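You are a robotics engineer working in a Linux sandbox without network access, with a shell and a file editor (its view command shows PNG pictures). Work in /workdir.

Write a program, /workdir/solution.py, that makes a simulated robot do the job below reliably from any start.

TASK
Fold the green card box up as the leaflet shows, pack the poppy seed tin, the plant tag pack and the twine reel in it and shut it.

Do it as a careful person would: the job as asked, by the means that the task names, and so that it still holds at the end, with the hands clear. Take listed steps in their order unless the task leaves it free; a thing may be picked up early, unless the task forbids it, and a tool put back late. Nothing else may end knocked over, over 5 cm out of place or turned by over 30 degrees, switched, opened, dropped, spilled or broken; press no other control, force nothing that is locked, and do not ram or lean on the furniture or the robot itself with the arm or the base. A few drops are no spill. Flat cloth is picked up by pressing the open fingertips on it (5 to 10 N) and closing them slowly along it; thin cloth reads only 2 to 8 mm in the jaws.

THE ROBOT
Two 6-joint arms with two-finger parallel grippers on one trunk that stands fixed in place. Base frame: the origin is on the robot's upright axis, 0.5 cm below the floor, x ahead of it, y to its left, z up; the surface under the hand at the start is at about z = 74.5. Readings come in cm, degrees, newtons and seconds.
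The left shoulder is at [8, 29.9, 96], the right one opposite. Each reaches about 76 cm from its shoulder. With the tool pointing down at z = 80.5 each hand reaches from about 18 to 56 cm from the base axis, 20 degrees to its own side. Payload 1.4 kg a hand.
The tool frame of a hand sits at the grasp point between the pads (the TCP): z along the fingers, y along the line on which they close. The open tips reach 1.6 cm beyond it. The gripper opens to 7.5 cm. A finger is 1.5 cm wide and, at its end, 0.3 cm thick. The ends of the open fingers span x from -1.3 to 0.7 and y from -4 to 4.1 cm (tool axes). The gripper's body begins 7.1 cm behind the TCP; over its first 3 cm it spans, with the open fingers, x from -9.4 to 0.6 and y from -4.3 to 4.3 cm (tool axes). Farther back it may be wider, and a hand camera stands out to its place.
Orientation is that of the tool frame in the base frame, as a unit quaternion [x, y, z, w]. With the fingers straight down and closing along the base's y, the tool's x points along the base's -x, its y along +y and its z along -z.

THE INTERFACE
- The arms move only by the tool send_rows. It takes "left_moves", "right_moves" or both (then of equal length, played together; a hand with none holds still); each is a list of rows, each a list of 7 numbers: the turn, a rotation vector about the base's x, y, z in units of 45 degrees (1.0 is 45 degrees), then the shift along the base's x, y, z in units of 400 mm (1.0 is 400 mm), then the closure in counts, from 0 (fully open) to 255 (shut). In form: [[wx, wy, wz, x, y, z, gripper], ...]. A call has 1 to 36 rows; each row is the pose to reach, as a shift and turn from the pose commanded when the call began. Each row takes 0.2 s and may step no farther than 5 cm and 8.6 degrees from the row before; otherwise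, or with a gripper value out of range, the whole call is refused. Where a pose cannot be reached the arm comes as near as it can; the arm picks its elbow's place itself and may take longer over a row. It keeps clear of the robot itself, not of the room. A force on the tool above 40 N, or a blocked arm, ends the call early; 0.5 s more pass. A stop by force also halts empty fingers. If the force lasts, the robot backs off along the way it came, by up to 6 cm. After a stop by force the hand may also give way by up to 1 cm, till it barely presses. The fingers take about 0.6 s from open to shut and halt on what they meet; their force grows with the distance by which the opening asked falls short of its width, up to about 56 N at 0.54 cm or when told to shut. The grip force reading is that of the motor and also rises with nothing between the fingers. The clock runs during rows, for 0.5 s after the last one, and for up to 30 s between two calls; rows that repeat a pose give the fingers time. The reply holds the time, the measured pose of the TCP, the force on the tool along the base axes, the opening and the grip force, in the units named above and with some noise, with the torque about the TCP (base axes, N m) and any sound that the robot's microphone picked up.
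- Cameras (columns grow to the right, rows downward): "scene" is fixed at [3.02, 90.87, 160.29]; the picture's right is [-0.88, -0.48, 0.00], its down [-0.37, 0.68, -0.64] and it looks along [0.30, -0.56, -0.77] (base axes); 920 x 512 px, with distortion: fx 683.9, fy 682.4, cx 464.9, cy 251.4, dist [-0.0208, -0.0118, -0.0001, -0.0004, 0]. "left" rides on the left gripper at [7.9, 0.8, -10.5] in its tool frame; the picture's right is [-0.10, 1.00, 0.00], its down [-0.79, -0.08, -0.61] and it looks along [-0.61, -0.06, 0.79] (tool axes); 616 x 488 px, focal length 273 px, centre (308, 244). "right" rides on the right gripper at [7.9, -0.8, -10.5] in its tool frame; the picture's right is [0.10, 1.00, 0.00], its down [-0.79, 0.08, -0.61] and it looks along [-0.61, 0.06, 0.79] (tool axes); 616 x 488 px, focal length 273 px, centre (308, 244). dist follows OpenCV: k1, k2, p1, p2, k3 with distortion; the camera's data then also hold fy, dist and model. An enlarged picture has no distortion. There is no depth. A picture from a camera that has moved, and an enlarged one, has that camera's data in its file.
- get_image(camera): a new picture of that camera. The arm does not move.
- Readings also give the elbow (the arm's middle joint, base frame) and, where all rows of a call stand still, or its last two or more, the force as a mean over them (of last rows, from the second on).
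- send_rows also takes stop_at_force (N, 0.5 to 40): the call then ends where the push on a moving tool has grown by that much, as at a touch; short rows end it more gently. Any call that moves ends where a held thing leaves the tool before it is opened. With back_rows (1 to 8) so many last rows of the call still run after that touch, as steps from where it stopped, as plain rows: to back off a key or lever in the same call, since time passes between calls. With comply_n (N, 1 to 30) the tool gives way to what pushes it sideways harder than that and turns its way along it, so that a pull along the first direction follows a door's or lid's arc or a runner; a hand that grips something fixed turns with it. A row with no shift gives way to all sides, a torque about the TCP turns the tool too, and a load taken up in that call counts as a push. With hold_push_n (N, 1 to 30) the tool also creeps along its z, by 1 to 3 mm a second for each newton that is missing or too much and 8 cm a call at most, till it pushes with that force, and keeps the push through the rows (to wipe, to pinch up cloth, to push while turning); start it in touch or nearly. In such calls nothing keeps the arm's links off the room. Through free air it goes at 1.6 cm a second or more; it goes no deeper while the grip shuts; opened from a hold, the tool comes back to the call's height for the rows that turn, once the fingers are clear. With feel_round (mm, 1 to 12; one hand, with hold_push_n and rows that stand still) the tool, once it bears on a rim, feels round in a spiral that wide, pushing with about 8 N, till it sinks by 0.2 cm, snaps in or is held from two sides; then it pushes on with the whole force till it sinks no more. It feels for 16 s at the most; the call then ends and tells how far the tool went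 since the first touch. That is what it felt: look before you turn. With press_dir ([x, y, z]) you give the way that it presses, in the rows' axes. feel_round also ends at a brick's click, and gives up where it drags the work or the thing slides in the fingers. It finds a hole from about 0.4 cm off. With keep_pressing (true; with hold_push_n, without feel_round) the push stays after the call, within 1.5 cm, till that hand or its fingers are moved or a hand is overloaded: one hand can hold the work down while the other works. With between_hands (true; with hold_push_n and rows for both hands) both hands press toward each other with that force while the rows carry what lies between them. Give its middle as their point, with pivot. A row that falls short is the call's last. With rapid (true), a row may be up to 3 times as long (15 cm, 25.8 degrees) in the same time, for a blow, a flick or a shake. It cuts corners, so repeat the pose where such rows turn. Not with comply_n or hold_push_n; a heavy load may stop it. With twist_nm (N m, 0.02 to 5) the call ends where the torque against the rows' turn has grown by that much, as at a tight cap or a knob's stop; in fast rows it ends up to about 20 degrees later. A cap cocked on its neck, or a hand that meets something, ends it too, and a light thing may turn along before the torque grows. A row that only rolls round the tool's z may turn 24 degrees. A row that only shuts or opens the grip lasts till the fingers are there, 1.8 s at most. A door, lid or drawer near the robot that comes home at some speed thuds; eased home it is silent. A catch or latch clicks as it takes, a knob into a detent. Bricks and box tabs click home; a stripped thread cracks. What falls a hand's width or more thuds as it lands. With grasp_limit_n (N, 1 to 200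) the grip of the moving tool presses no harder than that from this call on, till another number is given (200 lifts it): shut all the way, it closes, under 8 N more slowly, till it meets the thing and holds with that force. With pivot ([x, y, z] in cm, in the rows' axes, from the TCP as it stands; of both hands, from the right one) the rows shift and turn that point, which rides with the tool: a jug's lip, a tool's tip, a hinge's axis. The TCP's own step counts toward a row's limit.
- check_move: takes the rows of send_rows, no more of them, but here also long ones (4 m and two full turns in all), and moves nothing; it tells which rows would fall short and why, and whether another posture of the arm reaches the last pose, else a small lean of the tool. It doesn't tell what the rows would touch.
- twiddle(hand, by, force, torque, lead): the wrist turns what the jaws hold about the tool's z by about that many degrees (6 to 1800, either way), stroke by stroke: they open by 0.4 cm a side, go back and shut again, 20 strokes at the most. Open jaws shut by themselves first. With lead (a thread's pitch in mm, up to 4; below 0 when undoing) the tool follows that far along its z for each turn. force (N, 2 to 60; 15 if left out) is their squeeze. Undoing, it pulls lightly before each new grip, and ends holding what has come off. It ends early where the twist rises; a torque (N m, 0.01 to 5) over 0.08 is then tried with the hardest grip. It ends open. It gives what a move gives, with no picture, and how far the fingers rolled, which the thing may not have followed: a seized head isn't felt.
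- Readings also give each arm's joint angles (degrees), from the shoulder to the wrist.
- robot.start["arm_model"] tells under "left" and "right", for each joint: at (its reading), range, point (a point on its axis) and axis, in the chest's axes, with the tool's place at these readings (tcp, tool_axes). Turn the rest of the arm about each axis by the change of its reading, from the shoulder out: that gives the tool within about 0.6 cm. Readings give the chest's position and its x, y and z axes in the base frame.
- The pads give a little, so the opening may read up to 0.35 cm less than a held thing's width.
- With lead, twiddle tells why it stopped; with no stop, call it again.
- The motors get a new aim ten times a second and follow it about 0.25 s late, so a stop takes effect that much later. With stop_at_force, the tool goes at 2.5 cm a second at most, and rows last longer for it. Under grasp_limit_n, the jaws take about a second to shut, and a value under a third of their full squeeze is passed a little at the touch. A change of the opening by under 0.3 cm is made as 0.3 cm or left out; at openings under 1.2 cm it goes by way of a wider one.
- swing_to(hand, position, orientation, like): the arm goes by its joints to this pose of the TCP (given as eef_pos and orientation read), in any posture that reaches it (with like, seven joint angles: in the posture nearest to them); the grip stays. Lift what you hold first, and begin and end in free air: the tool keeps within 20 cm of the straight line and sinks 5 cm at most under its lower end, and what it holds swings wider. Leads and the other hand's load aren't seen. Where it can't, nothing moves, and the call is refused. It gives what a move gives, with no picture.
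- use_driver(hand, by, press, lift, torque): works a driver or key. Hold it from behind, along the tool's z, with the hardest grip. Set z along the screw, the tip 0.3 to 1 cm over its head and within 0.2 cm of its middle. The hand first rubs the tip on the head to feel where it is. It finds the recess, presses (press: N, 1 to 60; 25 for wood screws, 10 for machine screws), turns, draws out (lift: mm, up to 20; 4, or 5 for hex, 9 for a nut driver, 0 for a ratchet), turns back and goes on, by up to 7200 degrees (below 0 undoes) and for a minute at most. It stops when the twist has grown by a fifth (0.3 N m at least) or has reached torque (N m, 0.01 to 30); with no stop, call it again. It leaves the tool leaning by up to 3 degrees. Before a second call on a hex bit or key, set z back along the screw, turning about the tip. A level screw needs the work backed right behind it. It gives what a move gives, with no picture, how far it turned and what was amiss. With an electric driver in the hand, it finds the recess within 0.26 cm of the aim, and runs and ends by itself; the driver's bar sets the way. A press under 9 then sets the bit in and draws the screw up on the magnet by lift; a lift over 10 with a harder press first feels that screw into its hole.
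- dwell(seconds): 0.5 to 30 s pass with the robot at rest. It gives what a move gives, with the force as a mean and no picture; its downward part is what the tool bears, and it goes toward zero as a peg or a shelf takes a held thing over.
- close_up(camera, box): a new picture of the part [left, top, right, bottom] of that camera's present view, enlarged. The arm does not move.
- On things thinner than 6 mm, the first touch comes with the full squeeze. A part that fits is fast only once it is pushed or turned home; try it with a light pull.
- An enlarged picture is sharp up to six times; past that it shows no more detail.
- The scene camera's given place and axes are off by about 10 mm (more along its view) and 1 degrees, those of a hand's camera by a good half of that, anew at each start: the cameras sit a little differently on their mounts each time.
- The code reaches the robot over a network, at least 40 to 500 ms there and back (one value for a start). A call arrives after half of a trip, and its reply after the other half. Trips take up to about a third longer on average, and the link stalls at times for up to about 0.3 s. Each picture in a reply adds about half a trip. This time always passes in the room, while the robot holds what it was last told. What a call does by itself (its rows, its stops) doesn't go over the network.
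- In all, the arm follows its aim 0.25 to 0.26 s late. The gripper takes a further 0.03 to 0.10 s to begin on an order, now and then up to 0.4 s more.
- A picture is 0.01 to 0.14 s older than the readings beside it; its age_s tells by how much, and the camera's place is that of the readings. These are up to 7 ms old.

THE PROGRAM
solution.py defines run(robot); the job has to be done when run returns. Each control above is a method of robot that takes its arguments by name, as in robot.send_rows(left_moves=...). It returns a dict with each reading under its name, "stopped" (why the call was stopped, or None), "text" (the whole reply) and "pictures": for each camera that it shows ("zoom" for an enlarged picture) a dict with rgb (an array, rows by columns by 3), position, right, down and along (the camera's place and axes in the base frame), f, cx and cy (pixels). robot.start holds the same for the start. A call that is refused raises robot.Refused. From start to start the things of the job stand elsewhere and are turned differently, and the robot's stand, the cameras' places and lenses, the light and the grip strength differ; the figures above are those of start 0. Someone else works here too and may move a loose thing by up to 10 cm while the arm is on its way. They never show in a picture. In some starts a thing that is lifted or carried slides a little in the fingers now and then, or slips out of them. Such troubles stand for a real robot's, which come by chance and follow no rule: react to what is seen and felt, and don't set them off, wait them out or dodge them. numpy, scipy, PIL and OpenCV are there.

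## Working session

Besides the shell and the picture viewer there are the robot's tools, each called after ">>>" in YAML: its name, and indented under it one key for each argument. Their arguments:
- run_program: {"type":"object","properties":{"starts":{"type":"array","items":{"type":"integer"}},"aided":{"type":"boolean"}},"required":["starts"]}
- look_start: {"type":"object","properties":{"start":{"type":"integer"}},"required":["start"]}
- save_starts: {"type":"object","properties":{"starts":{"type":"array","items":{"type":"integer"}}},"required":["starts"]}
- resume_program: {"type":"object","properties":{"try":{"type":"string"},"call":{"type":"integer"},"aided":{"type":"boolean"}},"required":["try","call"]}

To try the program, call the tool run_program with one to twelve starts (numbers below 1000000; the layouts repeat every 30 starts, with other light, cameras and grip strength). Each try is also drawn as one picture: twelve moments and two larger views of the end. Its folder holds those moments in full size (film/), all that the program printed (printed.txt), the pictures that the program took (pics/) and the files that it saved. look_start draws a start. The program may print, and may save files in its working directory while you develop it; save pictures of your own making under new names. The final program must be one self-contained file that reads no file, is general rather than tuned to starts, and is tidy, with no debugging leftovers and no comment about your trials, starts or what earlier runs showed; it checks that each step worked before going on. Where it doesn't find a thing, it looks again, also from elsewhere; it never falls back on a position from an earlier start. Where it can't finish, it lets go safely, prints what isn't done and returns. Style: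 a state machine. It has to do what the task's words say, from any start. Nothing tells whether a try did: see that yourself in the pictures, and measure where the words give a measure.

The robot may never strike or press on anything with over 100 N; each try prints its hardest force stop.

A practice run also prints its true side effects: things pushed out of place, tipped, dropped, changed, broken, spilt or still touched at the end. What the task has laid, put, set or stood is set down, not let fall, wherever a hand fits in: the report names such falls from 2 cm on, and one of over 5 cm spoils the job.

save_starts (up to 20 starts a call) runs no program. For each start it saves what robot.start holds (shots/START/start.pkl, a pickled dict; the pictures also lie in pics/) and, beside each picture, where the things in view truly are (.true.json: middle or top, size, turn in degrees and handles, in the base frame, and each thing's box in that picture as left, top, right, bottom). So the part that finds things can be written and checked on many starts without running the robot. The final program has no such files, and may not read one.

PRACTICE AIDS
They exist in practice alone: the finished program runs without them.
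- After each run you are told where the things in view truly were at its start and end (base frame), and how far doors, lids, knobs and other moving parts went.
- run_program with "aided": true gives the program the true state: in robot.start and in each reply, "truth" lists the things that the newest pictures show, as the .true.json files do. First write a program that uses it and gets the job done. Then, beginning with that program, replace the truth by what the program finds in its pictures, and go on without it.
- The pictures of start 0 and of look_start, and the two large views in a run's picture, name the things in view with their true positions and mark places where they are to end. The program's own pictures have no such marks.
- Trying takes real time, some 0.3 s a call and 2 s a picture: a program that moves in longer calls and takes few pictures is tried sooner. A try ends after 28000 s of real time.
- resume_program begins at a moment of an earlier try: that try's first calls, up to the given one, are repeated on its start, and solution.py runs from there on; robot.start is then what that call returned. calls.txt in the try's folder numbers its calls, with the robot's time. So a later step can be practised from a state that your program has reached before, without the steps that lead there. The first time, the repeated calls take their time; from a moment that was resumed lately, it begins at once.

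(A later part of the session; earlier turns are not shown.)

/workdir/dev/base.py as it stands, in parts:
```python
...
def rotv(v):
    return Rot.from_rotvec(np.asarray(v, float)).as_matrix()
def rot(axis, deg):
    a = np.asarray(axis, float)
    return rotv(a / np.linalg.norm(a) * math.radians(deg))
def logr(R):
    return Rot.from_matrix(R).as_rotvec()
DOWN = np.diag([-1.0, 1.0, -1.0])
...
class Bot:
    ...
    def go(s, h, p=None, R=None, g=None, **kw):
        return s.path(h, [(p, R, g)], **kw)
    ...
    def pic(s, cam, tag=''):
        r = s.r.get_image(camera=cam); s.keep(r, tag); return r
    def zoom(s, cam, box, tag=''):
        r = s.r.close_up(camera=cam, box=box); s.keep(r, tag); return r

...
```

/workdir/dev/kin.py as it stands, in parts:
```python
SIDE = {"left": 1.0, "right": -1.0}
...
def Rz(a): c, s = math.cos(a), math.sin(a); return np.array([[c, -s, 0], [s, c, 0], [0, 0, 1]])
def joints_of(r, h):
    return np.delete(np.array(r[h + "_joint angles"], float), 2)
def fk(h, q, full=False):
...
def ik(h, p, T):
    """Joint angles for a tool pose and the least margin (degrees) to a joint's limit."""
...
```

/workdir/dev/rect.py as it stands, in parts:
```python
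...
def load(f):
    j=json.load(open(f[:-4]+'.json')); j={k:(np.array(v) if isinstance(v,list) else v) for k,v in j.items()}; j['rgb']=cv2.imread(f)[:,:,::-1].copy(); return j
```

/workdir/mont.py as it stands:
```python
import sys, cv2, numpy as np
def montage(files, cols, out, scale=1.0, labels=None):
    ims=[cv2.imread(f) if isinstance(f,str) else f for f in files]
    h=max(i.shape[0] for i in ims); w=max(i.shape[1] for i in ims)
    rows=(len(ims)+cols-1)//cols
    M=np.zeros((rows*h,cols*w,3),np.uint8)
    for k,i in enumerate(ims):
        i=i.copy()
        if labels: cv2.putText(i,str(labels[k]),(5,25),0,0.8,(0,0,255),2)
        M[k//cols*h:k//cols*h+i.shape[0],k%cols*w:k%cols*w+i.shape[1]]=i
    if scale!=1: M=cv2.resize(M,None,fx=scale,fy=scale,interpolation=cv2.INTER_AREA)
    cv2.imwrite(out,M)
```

```bash
cd /workdir; cat > dev/e1.py <<'E'
def main(b):
    rng=np.random.default_rng(1)
    T={t['name']:t for t in b.r.start['truth']}; c=np.array(T['green card box']['centre'])
    b.go('right',np.array([28,-35,98.]),DOWN)
    for h in ('left','right'):
        n=0; tries=0
        while n<(26 if h=='left' else 14) and tries<20000:
            tries+=1
            yaw=rng.uniform(-120,60) if h=='left' else rng.uniform(-20,130)
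            R=rot(Z,yaw)@rot(Y,rng.uniform(-35,15))@rot(X,rng.uniform(-30,30))@DOWN
            aim=c+[rng.uniform(-6,10),rng.uniform(-5,5),0]
            d=R@np.array([-0.3,0,0.95]); camp=aim-d*rng.uniform(19,30)
            p=camp-R@np.array([7.9,0,-10.5])
            q,m=ik(h,p,R)
            if m<8 or p[2]<c[2]+6 or p[0]<22 or p[0]>c[0]+8 or p[1]>c[1]+8: continue
            p0,R0=b.cmd[h]; rv=logr(R@R0.T)
            if min(ik(h,p0+(p-p0)*t,rotv(rv*t)@R0)[1] for t in np.linspace(0,1,12))<3: continue
            b.go(h,p,R,hold=1); b.pic(h,'cal'); n+=1
        if h=='left':
            b.zoom('left',[200,170,420,260]); b.go(h,None,None,255,hold=3); b.zoom('left',[200,170,420,260]); b.go(h,None,None,0,hold=3)
            b.go(h,np.array([28,25,92.]),DOWN); b.go(h,np.array([26,45,98.]),DOWN)
E
cat dev/base.py dev/kin.py dev/e1.py > solution.py
cat > dev/model.py <<'E'
HALF = 0.15
def mirror(poly):
    return [(u, -v) for u, v in poly][::-1]
def both(half):
    return half + mirror(half)
_SIDE = [(6.32, 9.66), (6.32, 14.39), (-6.32, 14.39), (-6.32, 9.66)]
_FEAR = [(-6.32, 10.01), (-6.32, 14.19), (-10.25, 14.19), (-12.23, 13.17), (-12.23, 10.01)]
_BEAR = [(11.7, 10.01), (11.7, 13.22), (9.7, 14.2), (6.32, 14.2), (6.32, 10.01)]
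_WING = [(22.97, 9.24), (21.44, 13.17), (16.25, 13.17), (14.83, 12.49), (13.57, 11.71), (12.65, 10.87), (12.14, 10.01), (11.96, 9.24)]
# name: parent, a point of the crease, its axis, outline (counter-clockwise, in the flat blank)
PANELS = {
    "base": (None, None, None, both([(6.66, 9.66), (-6.66, 9.66)])),
    "side+": ("base", (0, 9.66), (1, 0), _SIDE),
    "side-": ("base", (0, -9.66), (-1, 0), mirror(_SIDE)),
    "fear+": ("side+", (-6.32, 0), (0, 1), _FEAR),
    "fear-": ("side-", (-6.32, 0), (0, 1), mirror(_FEAR)),
    "bear+": ("side+", (6.32, 0), (0, -1), _BEAR),
    "bear-": ("side-", (6.32, 0), (0, -1), mirror(_BEAR)),
    "front": ("base", (-6.66, 0), (0, 1), both([(-6.66, 9.8), (-11.36, 9.8)])),
    "top": ("front", (-11.36, 0), (0, 1), both([(-11.36, 9.38), (-12.04, 9.35)])),
    "inner": ("top", (-12.04, 0), (0, 1), both([(-12.04, 9.35), (-16.41, 9.07), (-16.41, 7.04), (-16.71, 6.89), (-16.71, 3.74), (-16.41, 3.57)])),
    "back": ("base", (6.66, 0), (0, -1), both([(11.37, 9.66), (6.66, 9.66)])),
    "lid": ("back", (11.37, 0), (0, -1), both([(23.71, 9.24), (11.37, 9.24)])),
    "wing+": ("lid", (0, 9.24), (1, 0), _WING),
    "wing-": ("lid", (0, -9.24), (-1, 0), mirror(_WING)),
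    "tuck": ("lid", (23.71, 0), (0, -1), both([(27.53, 7.61), (23.71, 8.75)])),
}
E
```

```text
(no output)
```

>>> run_program:
  starts: [18,10]
  aided: true

```text
start 18: the program ran to its end; ended at 133 s after 87 calls; force stops 0; side effects: none; picture: runs/007_start18/film.png
truly, at the start (base frame, cm): green card box middle [41.2, 8.8, 75.0], turned -92.0 degrees; poppy seed tin middle [31.7, -19.6, 76.2], turned -86.0 degrees; green card box inside top [41.4, 8.8, 75.2], turned -92.0 degrees; plant tag pack middle [39.7, -19.0, 76.3], turned -82.0 degrees; twine reel middle [47.7, -18.4, 76.3], turned -86.0 degrees; green card box inner wall middle [26.8, 9.3, 75.0], turned to 0.0 degrees (shut 90.0, open 0.0); green card box wall top middle [29.5, 9.2, 75.0], turned to -0.0 degrees (shut 90.0, open 0.0); green card box front wall middle [32.2, 9.1, 75.0], turned to -0.0 degrees (shut 90.0, open 0.0); goods tray middle [39.7, -19.0, 75.5], turned -86.0 degrees; green card box right front ear middle [31.6, -2.9, 75.0], turned to -0.0 degrees (shut 90.0, open 0.0); green card box right side middle [40.8, -3.2, 75.0], turned to 0.0 degrees (shut 90.0, open 0.0); green card box left front ear middle [32.3, 21.1, 75.0], turned to -0.0 degrees (shut 90.0, open 0.0); green card box left side middle [41.6, 20.8, 75.0], turned to 0.0 degrees (shut 90.0, open 0.0); green card box back wall middle [50.2, 8.5, 75.0], turned to -0.0 degrees (shut 90.0, open 0.0); green card box right back ear middle [49.8, -3.5, 75.0], turned to 0.0 degrees (shut 90.0, open 0.0); green card box left back ear middle [50.5, 20.5, 75.0], turned to 0.0 degrees (shut 90.0, open 0.0)
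truly, at the end (base frame, cm): green card box middle [41.2, 8.8, 75.0], turned -92.0 degrees; green card box inside top [41.4, 8.8, 75.2], turned -92.0 degrees; plant tag pack middle [39.7, -19.0, 76.3], turned -82.0 degrees; twine reel middle [47.7, -18.4, 76.3], turned -86.0 degrees; green card box front wall middle [32.2, 9.1, 75.0], turned to -0.0 degrees (shut 90.0, open 0.0); green card box right side middle [40.8, -3.2, 75.0], turned to 0.0 degrees (shut 90.0, open 0.0); green card box wall top middle [29.5, 9.2, 75.0], turned to -0.0 degrees (shut 90.0, open 0.0); green card box right front ear middle [31.6, -2.9, 75.0], turned to -0.0 degrees (shut 90.0, open 0.0); green card box back wall middle [50.2, 8.5, 75.0], turned to -0.0 degrees (shut 90.0, open 0.0); green card box inner wall middle [26.8, 9.3, 75.0], turned to 0.0 degrees (shut 90.0, open 0.0); green card box right back ear middle [49.8, -3.5, 75.0], turned to 0.0 degrees (shut 90.0, open 0.0); green card box left side middle [41.6, 20.8, 75.0], turned to 0.0 degrees (shut 90.0, open 0.0); green card box left front ear middle [32.3, 21.1, 75.0], turned to -0.0 degrees (shut 90.0, open 0.0); green card box left back ear middle [50.5, 20.5, 75.0], turned to 0.0 degrees (shut 90.0, open 0.0); green card box lid middle [58.7, 8.2, 75.0], turned to -0.0 degrees (shut 90.0, open 0.0); green card box right lid wing middle [58.6, -2.7, 75.0], turned to 0.0 degrees (shut 90.0, open 0.0)
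truly, parts that move: green card box inner wall turns from 90 (shut) to 0 (open) degrees: 0 at the start, 0 to 0 on the way, 0 at the end; green card box wall top turns from 90 (shut) to 0 (open) degrees: -0 at the start, -0 to -0 on the way, -0 at the end; green card box front wall turns from 90 (shut) to 0 (open) degrees: -0 at the start, -0 to -0 on the way, -0 at the end; green card box right front ear turns from 90 (shut) to 0 (open) degrees: -0 at the start, -0 to -0 on the way, -0 at the end; green card box right side turns from 90 (shut) to 0 (open) degrees: 0 at the start, 0 to 0 on the way, 0 at the end; green card box left front ear turns from 90 (shut) to 0 (open) degrees: -0 at the start, -0 to -0 on the way, -0 at the end; green card box left side turns from 90 (shut) to 0 (open) degrees: 0 at the start, 0 to 0 on the way, 0 at the end; green card box back wall turns from 90 (shut) to 0 (open) degrees: -0 at the start, -0 to -0 on the way, -0 at the end

start 10: the program ran to its end; ended at 136 s after 87 calls; force stops 0; side effects: none; picture: runs/007_start10/film.png
truly, at the start (base frame, cm): green card box middle [40.0, 11.5, 73.4], turned -95.0 degrees; poppy seed tin middle [27.7, -17.3, 74.6], turned -86.0 degrees; green card box inside top [40.2, 11.5, 73.6], turned -95.0 degrees; plant tag pack middle [36.4, -16.7, 74.5], turned -82.0 degrees; twine reel middle [45.1, -16.1, 74.7], turned -86.0 degrees; goods tray middle [36.4, -16.7, 73.9], turned -86.0 degrees; green card box front wall middle [31.0, 12.3, 73.4], turned to -0.0 degrees (shut 90.0, open 0.0); green card box wall top middle [28.3, 12.6, 73.4], turned to -0.0 degrees (shut 90.0, open 0.0); green card box inner wall middle [25.7, 12.8, 73.4], turned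 to 0.0 degrees (shut 90.0, open 0.0); green card box right side middle [38.9, -0.5, 73.4], turned to 0.0 degrees (shut 90.0, open 0.0); green card box right front ear middle [29.7, 0.4, 73.4], turned to -0.0 degrees (shut 90.0, open 0.0); green card box left front ear middle [31.9, 24.3, 73.4], turned to -0.0 degrees (shut 90.0, open 0.0); green card box right back ear middle [47.8, -1.3, 73.4], turned to 0.0 degrees (shut 90.0, open 0.0); green card box left side middle [41.1, 23.4, 73.4], turned to 0.0 degrees (shut 90.0, open 0.0); green card box back wall middle [49.0, 10.6, 73.4], turned to -0.0 degrees (shut 90.0, open 0.0); green card box left back ear middle [50.1, 22.6, 73.4], turned to 0.0 degrees (shut 90.0, open 0.0)
truly, at the end (base frame, cm): green card box middle [40.0, 11.5, 73.4], turned -95.0 degrees; poppy seed tin middle [27.7, -17.3, 74.6], turned -86.0 degrees; green card box inside top [40.2, 11.5, 73.6], turned -95.0 degrees; plant tag pack middle [36.4, -16.7, 74.5], turned -82.0 degrees; twine reel middle [45.1, -16.1, 74.7], turned -86.0 degrees; green card box right front ear middle [29.7, 0.4, 73.4], turned to -0.0 degrees (shut 90.0, open 0.0); green card box right side middle [38.9, -0.5, 73.4], turned to 0.0 degrees (shut 90.0, open 0.0); green card box front wall middle [31.0, 12.3, 73.4], turned to -0.0 degrees (shut 90.0, open 0.0); green card box wall top middle [28.3, 12.6, 73.4], turned to -0.0 degrees (shut 90.0, open 0.0); green card box inner wall middle [25.7, 12.8, 73.4], turned to 0.0 degrees (shut 90.0, open 0.0); green card box right back ear middle [47.8, -1.3, 73.4], turned to 0.0 degrees (shut 90.0, open 0.0); green card box back wall middle [49.0, 10.6, 73.4], turned to -0.0 degrees (shut 90.0, open 0.0); goods tray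 middle [36.4, -16.7, 73.9], turned -86.0 degrees; green card box left front ear middle [31.9, 24.3, 73.4], turned to -0.0 degrees (shut 90.0, open 0.0); green card box left side middle [41.1, 23.4, 73.4], turned to 0.0 degrees (shut 90.0, open 0.0); green card box right lid wing middle [56.7, -1.1, 73.4], turned to 0.0 degrees (shut 90.0, open 0.0)
truly, parts that move: green card box front wall turns from 90 (shut) to 0 (open) degrees: -0 at the start, -0 to -0 on the way, -0 at the end; green card box wall top turns from 90 (shut) to 0 (open) degrees: -0 at the start, -0 to -0 on the way, -0 at the end; green card box inner wall turns from 90 (shut) to 0 (open) degrees: 0 at the start, 0 to 0 on the way, 0 at the end; green card box right side turns from 90 (shut) to 0 (open) degrees: 0 at the start, 0 to 0 on the way, 0 at the end; green card box right front ear turns from 90 (shut) to 0 (open) degrees: -0 at the start, -0 to -0 on the way, -0 at the end; green card box left front ear turns from 90 (shut) to 0 (open) degrees: -0 at the start, -0 to -0 on the way, -0 at the end; green card box right back ear turns from 90 (shut) to 0 (open) degrees: 0 at the start, 0 to 0 on the way, 0 at the end; green card box left side turns from 90 (shut) to 0 (open) degrees: 0 at the start, 0 to 0 on the way, 0 at the end
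```

```bash
cd /workdir; cat > dev/flat.py <<'E'
from scipy import ndimage
def inside(poly, pts):
    poly = np.asarray(poly); a = poly[None]; b = np.roll(poly, -1, 0)[None]; p = pts[:, None]
    cond = (a[..., 1] > p[..., 1]) != (b[..., 1] > p[..., 1])
    with np.errstate(all='ignore'):
        x = a[..., 0] + (p[..., 1] - a[..., 1]) * (b[..., 0] - a[..., 0]) / (b[..., 1] - a[..., 1])
    return (cond & (p[..., 0] < x)).sum(1) % 2 == 1
def flat_samples(step=0.4):
    P = []; N = []
    for n, (_, _, _, poly) in PANELS.items():
        poly = np.array(poly)
        for a, b in zip(poly, np.roll(poly, -1, 0)):
            L = np.linalg.norm(b - a)
            if L < 0.7: continue
            t = (b - a) / L; k = max(1, int(L / step))
            for s in (np.arange(k) + .5) / k:
                P.append(a + (b - a) * s); N.append([t[1], -t[0]])
    P = np.array(P); N = np.array(N); ok = np.ones(len(P), bool)
    for n, (_, _, _, poly) in PANELS.items():
        ok &= ~inside(poly, P + 0.6 * N) & ~inside(poly, P + 0.1 * N)
    return P[ok], N[ok]
FP, FN = flat_samples()
def proj(pic, Rc, pc, P):
    d = (P - pc) @ Rc
    return d[:, :2] / np.maximum(d[:, 2:], 1e-3) * pic['f'] + [pic['cx'] - .5, pic['cy'] - .5], d
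def fit_flat(pic, Rc, pc, draw=None):
    """camera pose in the box frame"""
    im = pic['rgb'].astype('f4'); g = (im[..., 1] - im[..., 0]) / (im[..., 1] + im[..., 0] + 20)
    red = im[..., 0]; H, W = red.shape; lum = im.max(2)
    for rng in (40, 30, 20, 12, 8, 5, 3, 3, 3):
        N3 = np.c_[FN, 0 * FN[:, 0]]
        vis = ((pc[:2] - FP) * FN).sum(1) > 0
        P = np.c_[FP, np.where(vis, -HALF, HALF)]
        x, d = proj(pic, Rc, pc, P)
        T3 = np.c_[-FN[:, 1], FN[:, 0], 0 * FN[:, 0]]
        t = proj(pic, Rc, pc, P + .01 * T3)[0] - x; t /= np.linalg.norm(t, axis=1)[:, None] + 1e-9
        n = np.c_[t[:, 1], -t[:, 0]]; n *= np.sign(((proj(pic, Rc, pc, P + .01 * N3)[0] - x) * n).sum(1))[:, None]
        s = np.arange(-rng - 4, rng + 4.01, .5)
        xy = x[:, None] + n[:, None] * s[None, :, None]
        smp = lambda a: cv2.remap(a, xy[..., 0].astype('f4'), xy[..., 1].astype('f4'), cv2.INTER_LINEAR, borderMode=cv2.BORDER_REPLICATE)
        r = smp(red); gg = smp(g)
        gr = ndimage.gaussian_filter1d(r, 1.2, axis=1, order=1)
        sc = gr * (np.roll(gg, 8, 1) > .1) * (np.roll(gg, -6, 1) < .04); sc[:, :8] = 0; sc[:, -8:] = 0
        k = np.argmax(sc * (1 - .5 * np.abs(s) / (rng + 4)), 1); i = np.arange(len(k)); k = np.clip(k, 1, len(s) - 2)
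        a, b, c = gr[i, k - 1], gr[i, k], gr[i, k + 1]
        e = s[k] + .5 * np.clip((a - c) / (2 * (a - 2 * b + c) - 1e-9), -1, 1)
        ok = (sc[i, k] > 4) & (d[:, 2] > 3) & (x[:, 0] > 3) & (x[:, 0] < W - 4) & (x[:, 1] > 3) & (x[:, 1] < H - 4)
        if ok.sum() < 20: return None
        d, n, e, x = d[ok], n[ok], e[ok], x[ok]
        G = np.c_[n, -(n * d[:, :2]).sum(1) / d[:, 2]] * pic['f'] / d[:, 2:]
        J = np.c_[np.cross(G, d), -G]
        dx = np.zeros(6)
        for it in range(6):
            res = e - J @ dx; w = 1 / (1 + (res / (rng / 5 if it else rng)) ** 2) ** 2
            A = (J.T * w) @ J + np.diag([100] * 3 + [.3] * 3); dx = np.linalg.solve(A, (J.T * w) @ e)
        pc = pc + Rc @ dx[3:]; Rc = Rc @ rotv(dx[:3])
    res = e - J @ dx; good = np.abs(res) < 1
    if draw:
        o = pic['rgb'][..., ::-1].copy()
        for p, gd in zip(x, good): cv2.circle(o, tuple(np.round(p).astype(int)), 1, (0, 0, 255) if gd else (255, 0, 0), -1)
        cv2.imwrite(draw, o)
    return Rc, pc, good.sum(), np.sqrt(np.mean(res[good] ** 2)), np.linalg.inv(A) * .3 ** 2
def truth_box(truth):
    T = {t['name']: t for t in truth}
    ref = {'left side': (0, 9.66), 'right side': (0, -9.66), 'front wall': (-6.66, 0), 'back wall': (6.66, 0)}
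    A = [(0, 0)]; B = [T['green card box']['centre']]
    for k, v in ref.items():
        if 'green card box ' + k in T: A.append(v); B.append(T['green card box ' + k]['pivot'])
    A = np.array(A, float); B = np.array(B); a = A - A.mean(0); b = B[:, :2] - B[:, :2].mean(0)
    yaw = math.atan2((a[:, 0] * b[:, 1] - a[:, 1] * b[:, 0]).sum(), (a * b).sum()) if len(A) > 2 else math.radians(T['green card box']['yaw'] + 90)
    R = Rz(yaw)
    z = (B[:, 2].mean() + np.mean(T['green card box']['foot_top_z'])) / 2
    return R, np.r_[B[:, :2].mean(0) - R[:2, :2] @ A.mean(0), z]
E
cat > dev/cal1.py <<'E'
import glob,sys
for f in ['base','kin','model','flat','rect']: exec(open(f'dev/{f}.py').read())
np.set_printoptions(precision=2,suppress=True,linewidth=170)
def data(d):
    L=pickle.load(open(d+'/log.pkl','rb')); files=sorted(glob.glob(d+'/pics/*.png'))[3:]
    Rb,pb=truth_box(L[0][1]['truth']); k=0; out=[]
    for tag,r,pics,cmd in L[1:]:
        if 'time_s' in r: last=r
        if pics:
            f=files[k]; k+=1
            if tag!='cal': continue
            h=list(pics)[0]; pic=load(f); Rc=np.array([pic['right'],pic['down'],pic['along']]).T; Rc=Rot.from_matrix(Rc).as_matrix()
            res=fit_flat(pic,Rb.T@Rc,Rb.T@(pic['position']-pb))
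            if res is None: print('fail'); continue
            R2,p2,n,rms,C=res; R2=Rb@R2; p2=Rb@p2+pb
            out.append((h,joints_of(last,h),Rc,pic['position'],R2,p2,n,rms,C,last,cmd[h],f))
    return out
if __name__=='__main__':
  for d in sys.argv[1:]:
    D=data(d); pickle.dump(D,open(d+'/cal.pkl','wb'))
    for h,q,Rc,pc,R2,p2,n,rms,C,last,cmd,f in D[::3]:
        p,T=fk(h,q); dR=R2@Rc.T; tip=p2+dR@(p-pc)
        print(h[0],q.round(0),n,round(rms,2),'rot',np.degrees(logr(dR)),'tcp',tip-p)
E
python3 dev/cal1.py runs/007_start18 runs/007_start10
```

```text
l [ 37.  19. 103.  54. 104.  65.] 180 0.2 rot [ 1.61 -0.75 -2.68] tcp [-0.79 -0.42 -0.01]
l [ 33.  10. 116.  27. 101.   6.] 183 0.2 rot [ 2.1  -1.   -2.05] tcp [-0.89  0.24 -0.15]
l [ 42.  46.  58.  70. 102. -52.] 135 0.21 rot [ 1.41 -0.82 -2.52] tcp [-0.35  0.15 -0.05]
l [ 41.  27.  87.  70. 105.  83.] 159 0.29 rot [ 2.03 -0.69 -2.44] tcp [-0.06 -0.64 -0.32]
l [ 32.  10. 125.  19. 102.  34.] 160 0.15 rot [ 2.2  -1.08 -2.22] tcp [-0.93 -0.08 -0.11]
l [ 35.  31.  84.  51. 103.  84.] 162 0.21 rot [ 1.99 -0.75 -2.39] tcp [-0.52 -0.45  0.01]
l [24. 40. 83. 38. 85. 37.] 124 0.2 rot [ 1.77 -1.19 -2.51] tcp [-0.86 -0.15 -0.09]
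l [ 27.  22. 119.   7.  82. -35.] 120 0.18 rot [ 1.68 -1.4  -2.19] tcp [-0.58  0.74 -0.1 ]
l [ 22.  16. 103.  51.  72.  25.] 165 0.21 rot [ 0.98 -1.93 -1.99] tcp [-0.72  0.13  0.05]
r [ 46.  26. 115.   9.  87.   9.] 250 0.31 rot [-0.63 -0.33 -1.08] tcp [ 0.36  0.2  -0.8 ]
r [48. 34. 74. 55. 99. 36.] 220 0.23 rot [-0.32 -1.08 -0.89] tcp [ 0.36  0.24 -0.92]
r [38. 53. 64. 45. 62. -3.] 128 0.16 rot [-1.42 -0.4  -0.82] tcp [-0.2   0.73 -0.82]
r [49. 42. 74. 51. 95. 28.] 206 0.29 rot [-0.48 -0.88 -1.07] tcp [ 0.52  0.03 -1.04]
r [44. 44. 70. 47. 80.  7.] 207 0.31 rot [-0.8  -0.6  -0.85] tcp [ 0.04  0.32 -1.01]
l [ 35.  16. 112.  48. 104.  63.] 230 0.32 rot [0.09 0.81 1.78] tcp [-0.86 -0.78  1.23]
l [ 30.   7. 124.  21.  99.   3.] 217 0.28 rot [-1.36  1.76  0.99] tcp [-1.76  0.71  0.64]
l [ 40.  38.  76.  60. 102. -54.] 184 0.2 rot [-0.29  1.29  1.83] tcp [-0.92  1.25  1.23]
l [ 39.  21.  98.  64. 105.  81.] 242 0.24 rot [0.4  0.39 1.9 ] tcp [-0.43 -1.03  1.03]
l [ 43.   4. 134.  20. 105.  44.] 226 0.23 rot [-0.3   1.31  1.07] tcp [-1.56  0.02  0.82]
l [ 29.   6. 132.  13. 100.  31.] 209 0.15 rot [-1.05  1.24  1.02] tcp [-1.99  0.05  0.8 ]
l [ 33.  27.  95.  44. 103.  82.] 205 0.24 rot [-0.49  0.84  1.52] tcp [-1.   -0.62  1.19]
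l [21. 37. 92. 32. 84. 34.] 159 0.19 rot [-0.72  1.58  1.25] tcp [-1.6   0.17  1.27]
l [ 14.  24.  98.  52.  64. -95.] 217 0.29 rot [-0.64  2.29  1.8 ] tcp [-0.24  2.23  0.69]
r [ 65.  43.  90.  26.  99. -54.] 97 0.3 rot [-0.02  0.55 -1.54] tcp [-0.56 -0.34 -0.68]
r [ 50.  30. 113.   6.  89.  12.] 121 0.3 rot [ 0.13  1.19 -1.36] tcp [ 0.12 -0.44 -0.11]
r [ 51.  38.  72.  54. 100.  40.] 148 0.19 rot [ 0.11  0.45 -1.76] tcp [-0.16 -0.07 -0.06]
r [41. 56. 62. 43. 63.  0.] 73 0.23 rot [-0.73  0.88 -1.68] tcp [-0.05 -0.05 -0.06]
r [ 55.  27.  96.  39.  87. -55.] 128 0.29 rot [ 0.05  0.48 -2.19] tcp [-0.44 -0.47 -0.52]
```

```bash
cd /workdir; cat > dev/cal2.py <<'E'
import glob,sys
for f in ['base','kin']: exec(open(f'dev/{f}.py').read())
from scipy.optimize import least_squares
np.set_printoptions(precision=2,suppress=True,linewidth=170)
def grav(h,q):
    p,T,P,A=fk(h,q,True)
    pts=[(P[1]+P[2])/2,(P[2]+P[3])/2,(P[3]+P[4])/2,P[4]+3*T[:,2],P[4]+8*T[:,2]+0.5*T[:,0]]; m=[1.47,0.98,0.47,0.4,0.7]
    tau=np.zeros(6)
    for j in range(1,6):
        for k in range(j-1,5): tau[j]+=A[j]@np.cross(pts[k]-P[j],[0,0,-9.81*m[k]])/100
    return tau
for d in sys.argv[1:]:
  D=pickle.load(open(d+'/cal.pkl','rb'))
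  for h in SIDE:
    E=[e for e in D if e[0]==h and e[6]>60]
    G=np.array([grav(h,e[1]) for e in E])
    def res(x,use,raw=False):
        out=[]
        x=x*use
        for e,g in zip(E,G):
            _,q,Rc,pc,R2,p2,n,rms,C=e[:9]
            p,T=fk(h,q); Rm=T.T@Rc; pm=T.T@(pc-p)
            dq=x[:6]+x[12:18]*g+x[18:24]*np.tanh(g/0.05)+x[30:36]*np.sin(np.radians(q))+x[36:42]*np.cos(np.radians(q))
            p,T=fk(h,q+dq); p=p+x[24:27]; Rw=rotv(np.radians(x[27:30])); p=Rw@(p-[40,10,75])+[40,10,75]; T=Rw@T
            Rp=T@rotv(np.radians(x[6:9]))@Rm; pp=p+T@(pm+x[9:12])
            tip=np.array([0,0,14.]) ; tip=Rm.T@(-pm)
            out.append(np.r_[np.degrees(logr(R2@Rp.T))*.3,(p2+R2@tip)-(pp+Rp@tip)])
        out=np.array(out)
        return out if raw else np.r_[out.ravel(),x*.02]
    for name,idx in [('off+mount',[range(12)]),('+compl',[range(18)]),('+backlash',[range(12),range(18,24)]),('+both',[range(24)]),('+world',[range(30)]),('+sin',[range(42)])]:
        use=np.zeros(42)
        for r in idx: use[list(r)]=1
        s=least_squares(res,np.zeros(42),args=(use,)); r=res(s.x,use,True)
        print(d[-7:],h,name,'rot',(r[:,:3]/.3).std(0),'pos',r[:,3:].std(0))
        if name in('off+mount','+both'): print('    ',s.x[:6],s.x[6:9],s.x[9:12],s.x[12:18],s.x[18:24])
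E
python3 dev/cal2.py runs/007_start18 runs/007_start10
```

```text
start18 left off+mount rot [0.33 0.24 0.28] pos [0.18 0.15 0.13]
     [ 0.52  0.08  0.79 -0.92  1.11 -2.12] [-0.18 -0.4   0.17] [ 0.58 -0.32 -0.36] [-3.82  4.32 -0.49 -1.19 14.21  2.53] [-1.84 -1.45 -0.29  5.42 -0.82 -1.48]
start18 left +compl rot [0.29 0.27 0.27] pos [0.16 0.14 0.13]
start18 left +backlash rot [0.33 0.23 0.26] pos [0.17 0.14 0.13]
start18 left +both rot [0.29 0.29 0.26] pos [0.15 0.14 0.13]
     [ 0.52 -0.03 -0.08 -0.96  1.09 -2.42] [-0.19 -0.38 -0.15] [ 0.59 -0.38 -0.35] [-0.    0.02  0.18 -0.08 -2.49  0.02] [ 0.   -0.03 -0.08  0.21  0.29  0.47]
start18 left +world rot [0.24 0.22 0.18] pos [0.15 0.12 0.09]
start18 left +sin rot [0.25 0.19 0.17] pos [0.12 0.12 0.09]
start18 right off+mount rot [0.25 0.13 0.24] pos [0.15 0.09 0.08]
     [ 0.19 -0.42  1.33 -0.87  1.52  1.11] [-0.17  0.03 -0.2 ] [-0.23  0.28  0.8 ] [-4.22  6.57 -0.56 -5.45  0.03  0.23] [ 2.2   4.9  -0.62 10.74 -2.32 -1.14]
start18 right +compl rot [0.22 0.15 0.24] pos [0.13 0.09 0.08]
start18 right +backlash rot [0.25 0.12 0.2 ] pos [0.15 0.09 0.08]
start18 right +both rot [0.23 0.14 0.2 ] pos [0.13 0.09 0.08]
     [ 0.23 -0.03 -0.49 -0.4   1.61  1.06] [-0.26  0.   -0.07] [-0.21  0.28  0.92] [ 0.   -0.04  0.41  0.67 -0.26  0.04] [-0.   -0.03 -0.49 -0.56  0.1   0.94]
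start18 right +world rot [0.22 0.17 0.19] pos [0.12 0.08 0.07]
start18 right +sin rot [0.23 0.17 0.2 ] pos [0.1  0.09 0.06]
start10 left off+mount rot [0.27 0.29 0.2 ] pos [0.16 0.16 0.11]
     [-0.79  0.6  -0.28  0.78 -0.7   1.1 ] [ 0.4  -0.29 -0.04] [ 1.06 -0.23 -1.65] [-3.29  4.82  3.65 -0.18 13.35  3.24] [ 4.97 -2.21  3.25 -0.58 -2.68  1.39]
start10 left +compl rot [0.29 0.2  0.2 ] pos [0.15 0.16 0.11]
start10 left +backlash rot [0.28 0.22 0.17] pos [0.14 0.16 0.11]
start10 left +both rot [0.29 0.21 0.17] pos [0.14 0.15 0.11]
     [-0.8   0.39 -0.36  1.01 -0.73  1.29] [ 0.4  -0.32  0.18] [ 1.09 -0.18 -1.55] [-0.   -0.02  0.05  0.08 -0.99  0.03] [-0.    0.39 -0.36  0.19  0.13  0.7 ]
start10 left +world rot [0.22 0.22 0.17] pos [0.14 0.13 0.09]
start10 left +sin rot [0.23 0.21 0.16] pos [0.12 0.13 0.08]
start10 right off+mount rot [0.25 0.18 0.25] pos [0.18 0.14 0.18]
     [-0.39 -0.49  1.67 -0.82 -0.25  1.16] [0.21 0.26 0.35] [-0.31  0.23 -0.16] [ 0.43  0.31  0.77  0.04 -0.01  3.  ] [0.6  0.2  0.22 2.3  4.27 1.  ]
start10 right +compl rot [0.21 0.18 0.23] pos [0.16 0.14 0.17]
start10 right +backlash rot [0.23 0.24 0.23] pos [0.16 0.13 0.17]
start10 right +both rot [0.23 0.21 0.23] pos [0.16 0.12 0.17]
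     [-0.36 -0.03  0.32  0.32 -0.2   0.94] [0.17 0.22 0.59] [-0.3   0.25  0.05] [-0.   -0.06  0.19  0.48  0.02  0.03] [ 0.   -0.03  0.32 -1.07  0.32  0.61]
start10 right +world rot [0.2  0.15 0.19] pos [0.13 0.13 0.1 ]
start10 right +sin rot [0.18 0.15 0.15] pos [0.13 0.12 0.07]
```

```bash
cd /workdir; cat > dev/cal3.py <<'E'
import glob,sys
for f in ['base','kin']: exec(open(f'dev/{f}.py').read())
np.set_printoptions(precision=2,suppress=True,linewidth=170)
for d in sys.argv[1:]:
  L=pickle.load(open(d+'/log.pkl','rb'))
  for h in SIDE:
    prev=None; rows=[]
    for tag,r,pics,cmd in L:
        if 'time_s' not in r: continue
        qc,m=ik(h,*cmd[h]); q=joints_of(r,h)
        if prev is not None and np.abs(qc-prev).max()>1: rows.append(np.r_[qc-prev,q-qc])
        prev=qc
    rows=np.array(rows)
    print(d,h)
    for j in range(6):
        up=rows[rows[:,j]>3,6+j]; dn=rows[rows[:,j]<-3,6+j]
        print(j,'up %.2f±%.2f dn %.2f±%.2f'%(up.mean(),up.std(),dn.mean(),dn.std()), len(up),len(dn))
E
python3 dev/cal3.py runs/007_start18 runs/007_start10
```

```text
runs/007_start18 left
0 up -0.14±0.10 dn 0.23±0.19 8 11
1 up -1.08±0.28 dn 1.30±0.43 11 13
2 up -0.56±0.36 dn 0.79±0.47 15 12
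3 up -0.70±0.63 dn 0.56±0.62 15 13
4 up -0.59±0.60 dn 0.65±0.29 13 11
5 up -0.83±0.17 dn 0.88±0.30 15 13
runs/007_start18 right
0 up -0.25±0.15 dn 0.32±0.22 7 5
1 up -1.54±0.50 dn 1.46±0.33 8 7
2 up -0.76±0.29 dn 1.59±0.92 8 6
3 up -0.98±0.70 dn 0.29±0.82 6 8
4 up -0.72±0.18 dn 0.67±0.17 5 8
5 up -0.75±0.16 dn 0.97±0.50 9 6
runs/007_start10 left
0 up -0.13±0.32 dn 0.15±0.20 9 12
1 up -0.93±0.84 dn 0.63±0.97 12 12
2 up -0.51±0.57 dn 1.12±0.62 13 13
3 up -0.81±0.49 dn 0.29±0.67 14 13
4 up -0.45±0.60 dn 0.39±0.52 15 12
5 up -0.94±0.20 dn 0.95±0.25 14 14
runs/007_start10 right
0 up 0.01±0.24 dn 0.16±0.36 6 5
1 up -1.19±0.25 dn 1.62±0.21 7 6
2 up -0.74±0.49 dn 0.47±0.44 7 7
3 up -0.86±0.24 dn 0.62±0.71 5 7
4 up -0.81±0.11 dn 0.82±0.16 6 8
5 up -0.84±0.24 dn 1.09±0.48 7 8
```

```bash
cd /workdir; cat > dev/cal4.py <<'E'
import glob,sys
for f in ['base','kin']: exec(open(f'dev/{f}.py').read())
np.set_printoptions(precision=2,suppress=True,linewidth=170)
for d in sys.argv[1:]:
  L=pickle.load(open(d+'/log.pkl','rb'))
  for h in SIDE:
    prev=None; rows=[]
    for tag,r,pics,cmd in L:
        if 'time_s' not in r: continue
        qc,m=ik(h,*cmd[h]); q=joints_of(r,h); p,T,P,A=fk(h,q,True)
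        tau=np.array([A[j]@(np.cross((p-P[j])/100,r[h+'_ft_force'])+r[h+'_moment']) for j in range(6)])
        if prev is not None and np.abs(qc-prev).max()>1: rows.append(np.r_[np.radians(q-qc),tau])
        prev=qc
    rows=np.array(rows)
    print(d,h,[ '%.0f(%.2f,%.2f)'%(np.polyfit(rows[:,j],rows[:,6+j],1)[0],np.corrcoef(rows[:,j],rows[:,6+j])[0,1],rows[:,6+j].std()) for j in range(6)])
E
python3 dev/cal4.py runs/007_start18 runs/007_start10
```

```text
runs/007_start18 left ['31(0.39,0.34)', '-14(-0.71,0.42)', '74(0.83,1.20)', '-32(-0.55,0.89)', '-0(-0.01,0.12)', '4(0.43,0.14)']
runs/007_start18 right ['50(0.79,0.34)', '-20(-0.76,0.71)', '57(0.88,1.52)', '-56(-0.78,1.22)', '-3(-0.30,0.10)', '2(0.28,0.13)']
runs/007_start10 left ['15(0.26,0.28)', '-16(-0.69,0.47)', '66(0.93,1.25)', '-46(-0.70,0.91)', '0(0.03,0.11)', '4(0.39,0.15)']
runs/007_start10 right ['13(0.23,0.30)', '-11(-0.46,0.54)', '72(0.85,1.21)', '-19(-0.30,0.96)', '-2(-0.24,0.10)', '3(0.51,0.12)']
```

```bash
cd /workdir; python3 -c "
from mont import *
import glob
f=sorted(glob.glob('runs/007*/pics/*zoom.png'))
ims=[cv2.imread(x)[100:488] for x in f]
for i in (0,1,4,7,9):
  for h in ('left','right'):
    a=cv2.imread(f'shots/{i}/pics/000_{h}.png')[170:290,190:430]
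    if i in (1,4,7,9): ims.append(cv2.resize(a,(616,308),interpolation=cv2.INTER_CUBIC))
montage(ims,3,'m.png',0.8)
"
```

```text
(no output)
```

View /workdir/m.png

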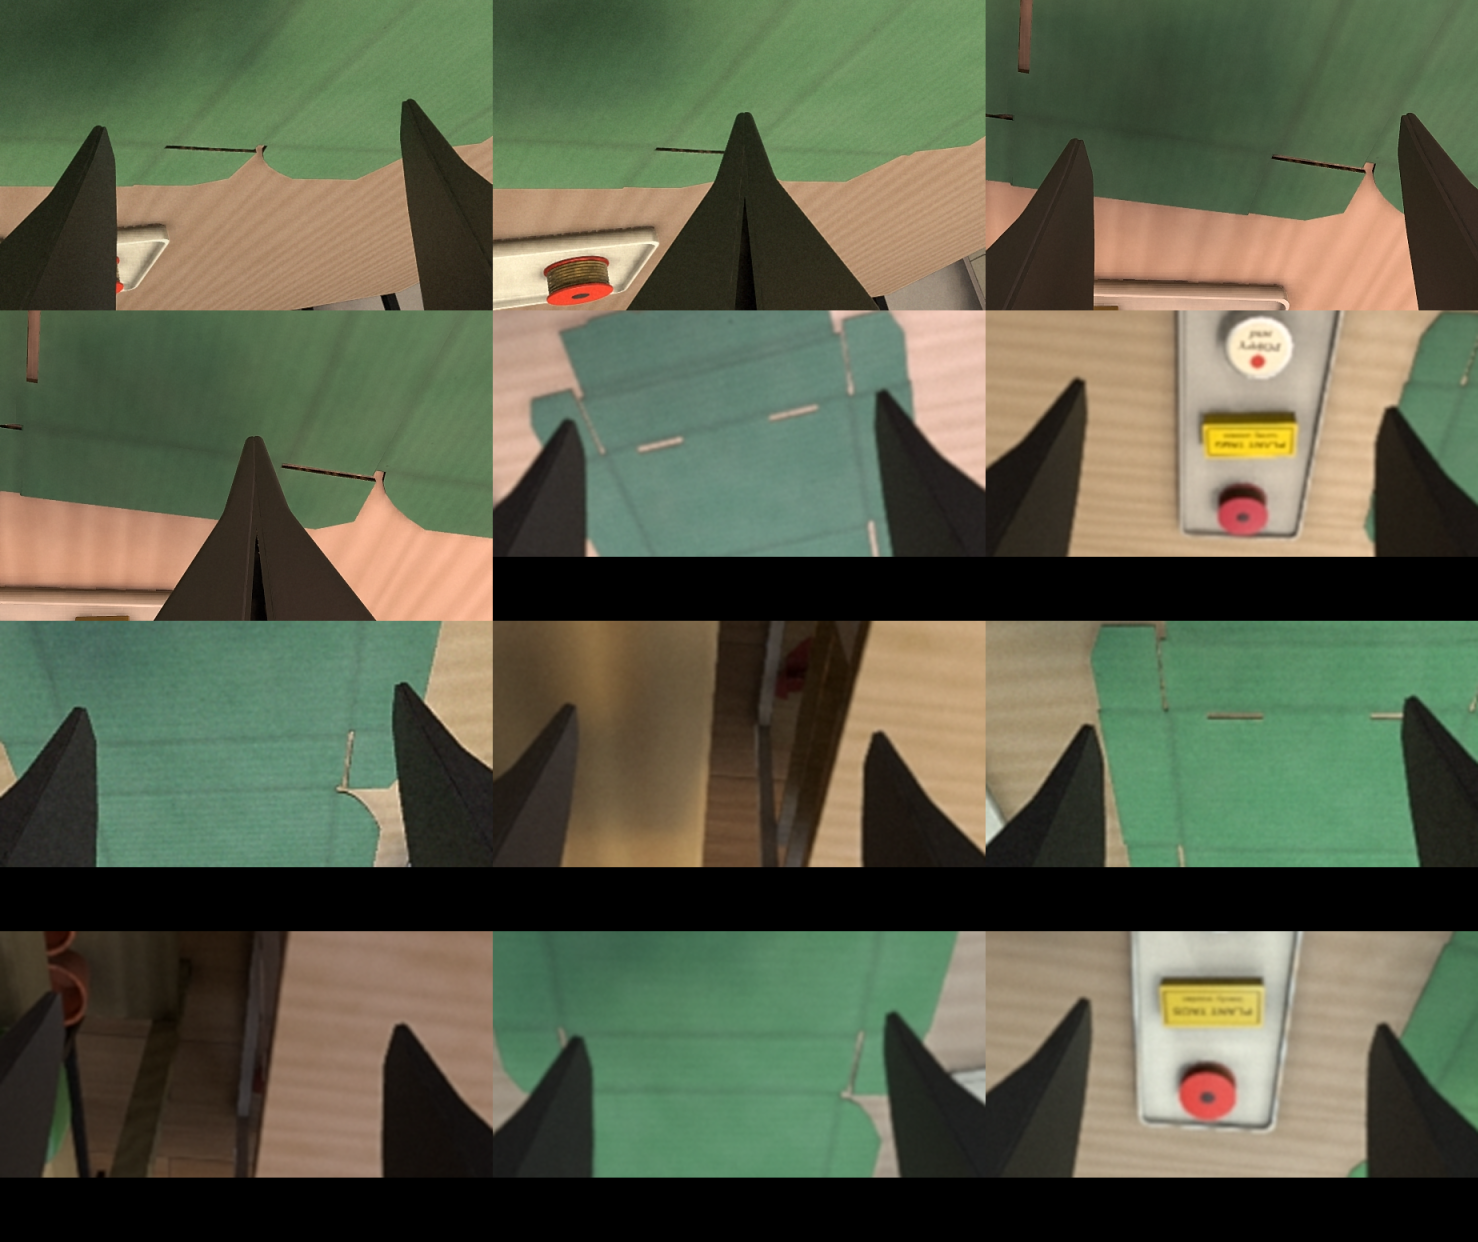

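```bash
cd /workdir; cat > dev/tips.py <<'E'
def find_tips(pics):
    """Pixel places of the two open fingertips, from pictures of one hand camera."""
    im = np.max([cv2.GaussianBlur(p['rgb'].max(2).astype('f4'), (0, 0), .6) for p in pics], 0)
    out = []
    for x0 in (232, 380):
        w = im[180:260, x0 - 25:x0 + 25]
        w = cv2.resize(w, None, fx=8, fy=8, interpolation=cv2.INTER_CUBIC)
        lo = np.percentile(w[480:], 15); hi = np.percentile(w[:200], 50)
        lab, n = ndimage.label(w < (lo + hi) / 2)
        k = np.bincount(lab[-8:].ravel(), minlength=2)[1:].argmax() + 1
        ys, xs = np.nonzero(lab == k); top = ys.min()
        out.append([x0 - 25 + (xs[ys < top + 20].mean() + .5) / 8, 180 + (np.sort(ys)[10] + .5) / 8, hi - lo])
    return np.array(out)
E
python3 - <<'E'
for f in ['base','kin','model','flat','rect','tips']: exec(open(f'dev/{f}.py').read())
np.set_printoptions(precision=2,suppress=True,linewidth=170)
for h in SIDE:
  A=[]
  for i in range(40):
    d=pickle.load(open(f'shots/{i}/start.pkl','rb')); pic=d['pictures'][h]
    p=np.array(d[h+'_eef_pos']);T=Rot.from_quat(d[h+'_orientation']).as_matrix(); Rc=np.array([pic['right'],pic['down'],pic['along']]).T
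    t=find_tips([pic]); Rm=Rot.from_matrix(T.T@Rc).as_matrix(); pm=T.T@(pic['position']-p)
    if i==0: R0=Rm
    A.append(np.r_[pm,np.degrees(logr(Rm@R0.T)),pic['f'],pic['cx'],t.ravel()])
    if i<7: print(h,A[-1])
  A=np.array(A); ok=(A[:,10]>40)&(A[:,13]>40)
  print('mean',A.mean(0)[:8],np.median(A[ok],0)[8:],'\nstd',A.std(0)[:8],1.48*np.median(abs(A[ok]-np.median(A[ok],0)),0)[8:],ok.sum()); print(np.round(rotv(np.radians(A.mean(0)[3:6]))@R0,4).T.tolist())
E
```

```text
left [  7.94   0.83 -10.36   0.     0.     0.   272.7  308.   232.2  218.06  53.46 379.34 206.44  80.26]
left [  7.91   0.8  -10.39   0.02   0.03  -0.1  272.7  308.   226.58 223.06  81.99 380.16 208.56 104.42]
left [  7.91   0.82 -10.38  -0.02   0.05  -0.06 272.7  308.   234.55 209.44  80.3  396.11 196.19  87.97]
left [  7.9    0.83 -10.36  -0.08   0.02  -0.09 272.7  308.   246.09 220.94 149.73 388.57 207.44  98.  ]
left [  7.94   0.83 -10.37  -0.06  -0.03  -0.13 272.7  308.   228.54 212.06  70.74 386.29 200.06 101.79]
left [  7.89   0.8  -10.34  -0.07   0.01   0.   272.7  308.   228.54 217.56 157.26 371.69 206.31 106.09]
left [  7.91   0.83 -10.36  -0.    -0.01  -0.12 272.7  308.   222.86 215.69  96.65 366.8  203.56 146.48]
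mean [  7.9    0.81 -10.36  -0.03   0.    -0.09 272.7  308.  ] [232.27 221.12  86.24 382.65 207.38  98.34] 
std [0.04 0.02 0.05 0.07 0.07 0.06 0.   0.  ] [ 8.81  5.37 22.81  7.92  4.53 14.95] 38
[[-0.0975, 0.9952, 0.0002], [-0.7869, -0.077, -0.6122], [-0.6093, -0.0598, 0.7907]]
right [  7.91  -0.74 -10.41   0.     0.     0.   272.7  308.   234.74 222.69 128.04 402.59 180.06 169.06]
right [  7.91  -0.78 -10.45   0.07   0.02  -0.19 272.7  308.   234.92 203.19 148.41 389.17 216.56 170.18]
right [  7.88  -0.75 -10.37   0.01   0.02  -0.15 272.7  308.   242.36 212.56 155.92 380.94 222.31 131.33]
right [  7.92  -0.72 -10.43   0.09  -0.14  -0.03 272.7  308.   246.31 180.06  59.63 378.95 220.19 139.07]
right [  7.91  -0.76 -10.45   0.11  -0.11  -0.22 272.7  308.   208.66 187.56  58.45 378.13 224.06 155.38]
right [  7.93  -0.77 -10.41   0.06  -0.08   0.04 272.7  308.   229.77 209.44  19.73 383.68 223.94 164.51]
right [  7.87  -0.74 -10.46   0.04   0.12  -0.26 272.7  308.   240.81 204.94 150.44 402.79 218.56 167.68]
mean [  7.9   -0.76 -10.42   0.04  -0.04  -0.11 272.7  308.  ] [232.42 207.06 119.04 384.03 218.56 159.28] 
std [0.04 0.02 0.05 0.08 0.06 0.07 0.   0.  ] [10.8   8.14 33.61  7.6   7.4  16.65] 29
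[[0.0972, 0.9953, -0.0001], [-0.787, 0.0767, -0.6122], [-0.6093, 0.0596, 0.7907]]
```

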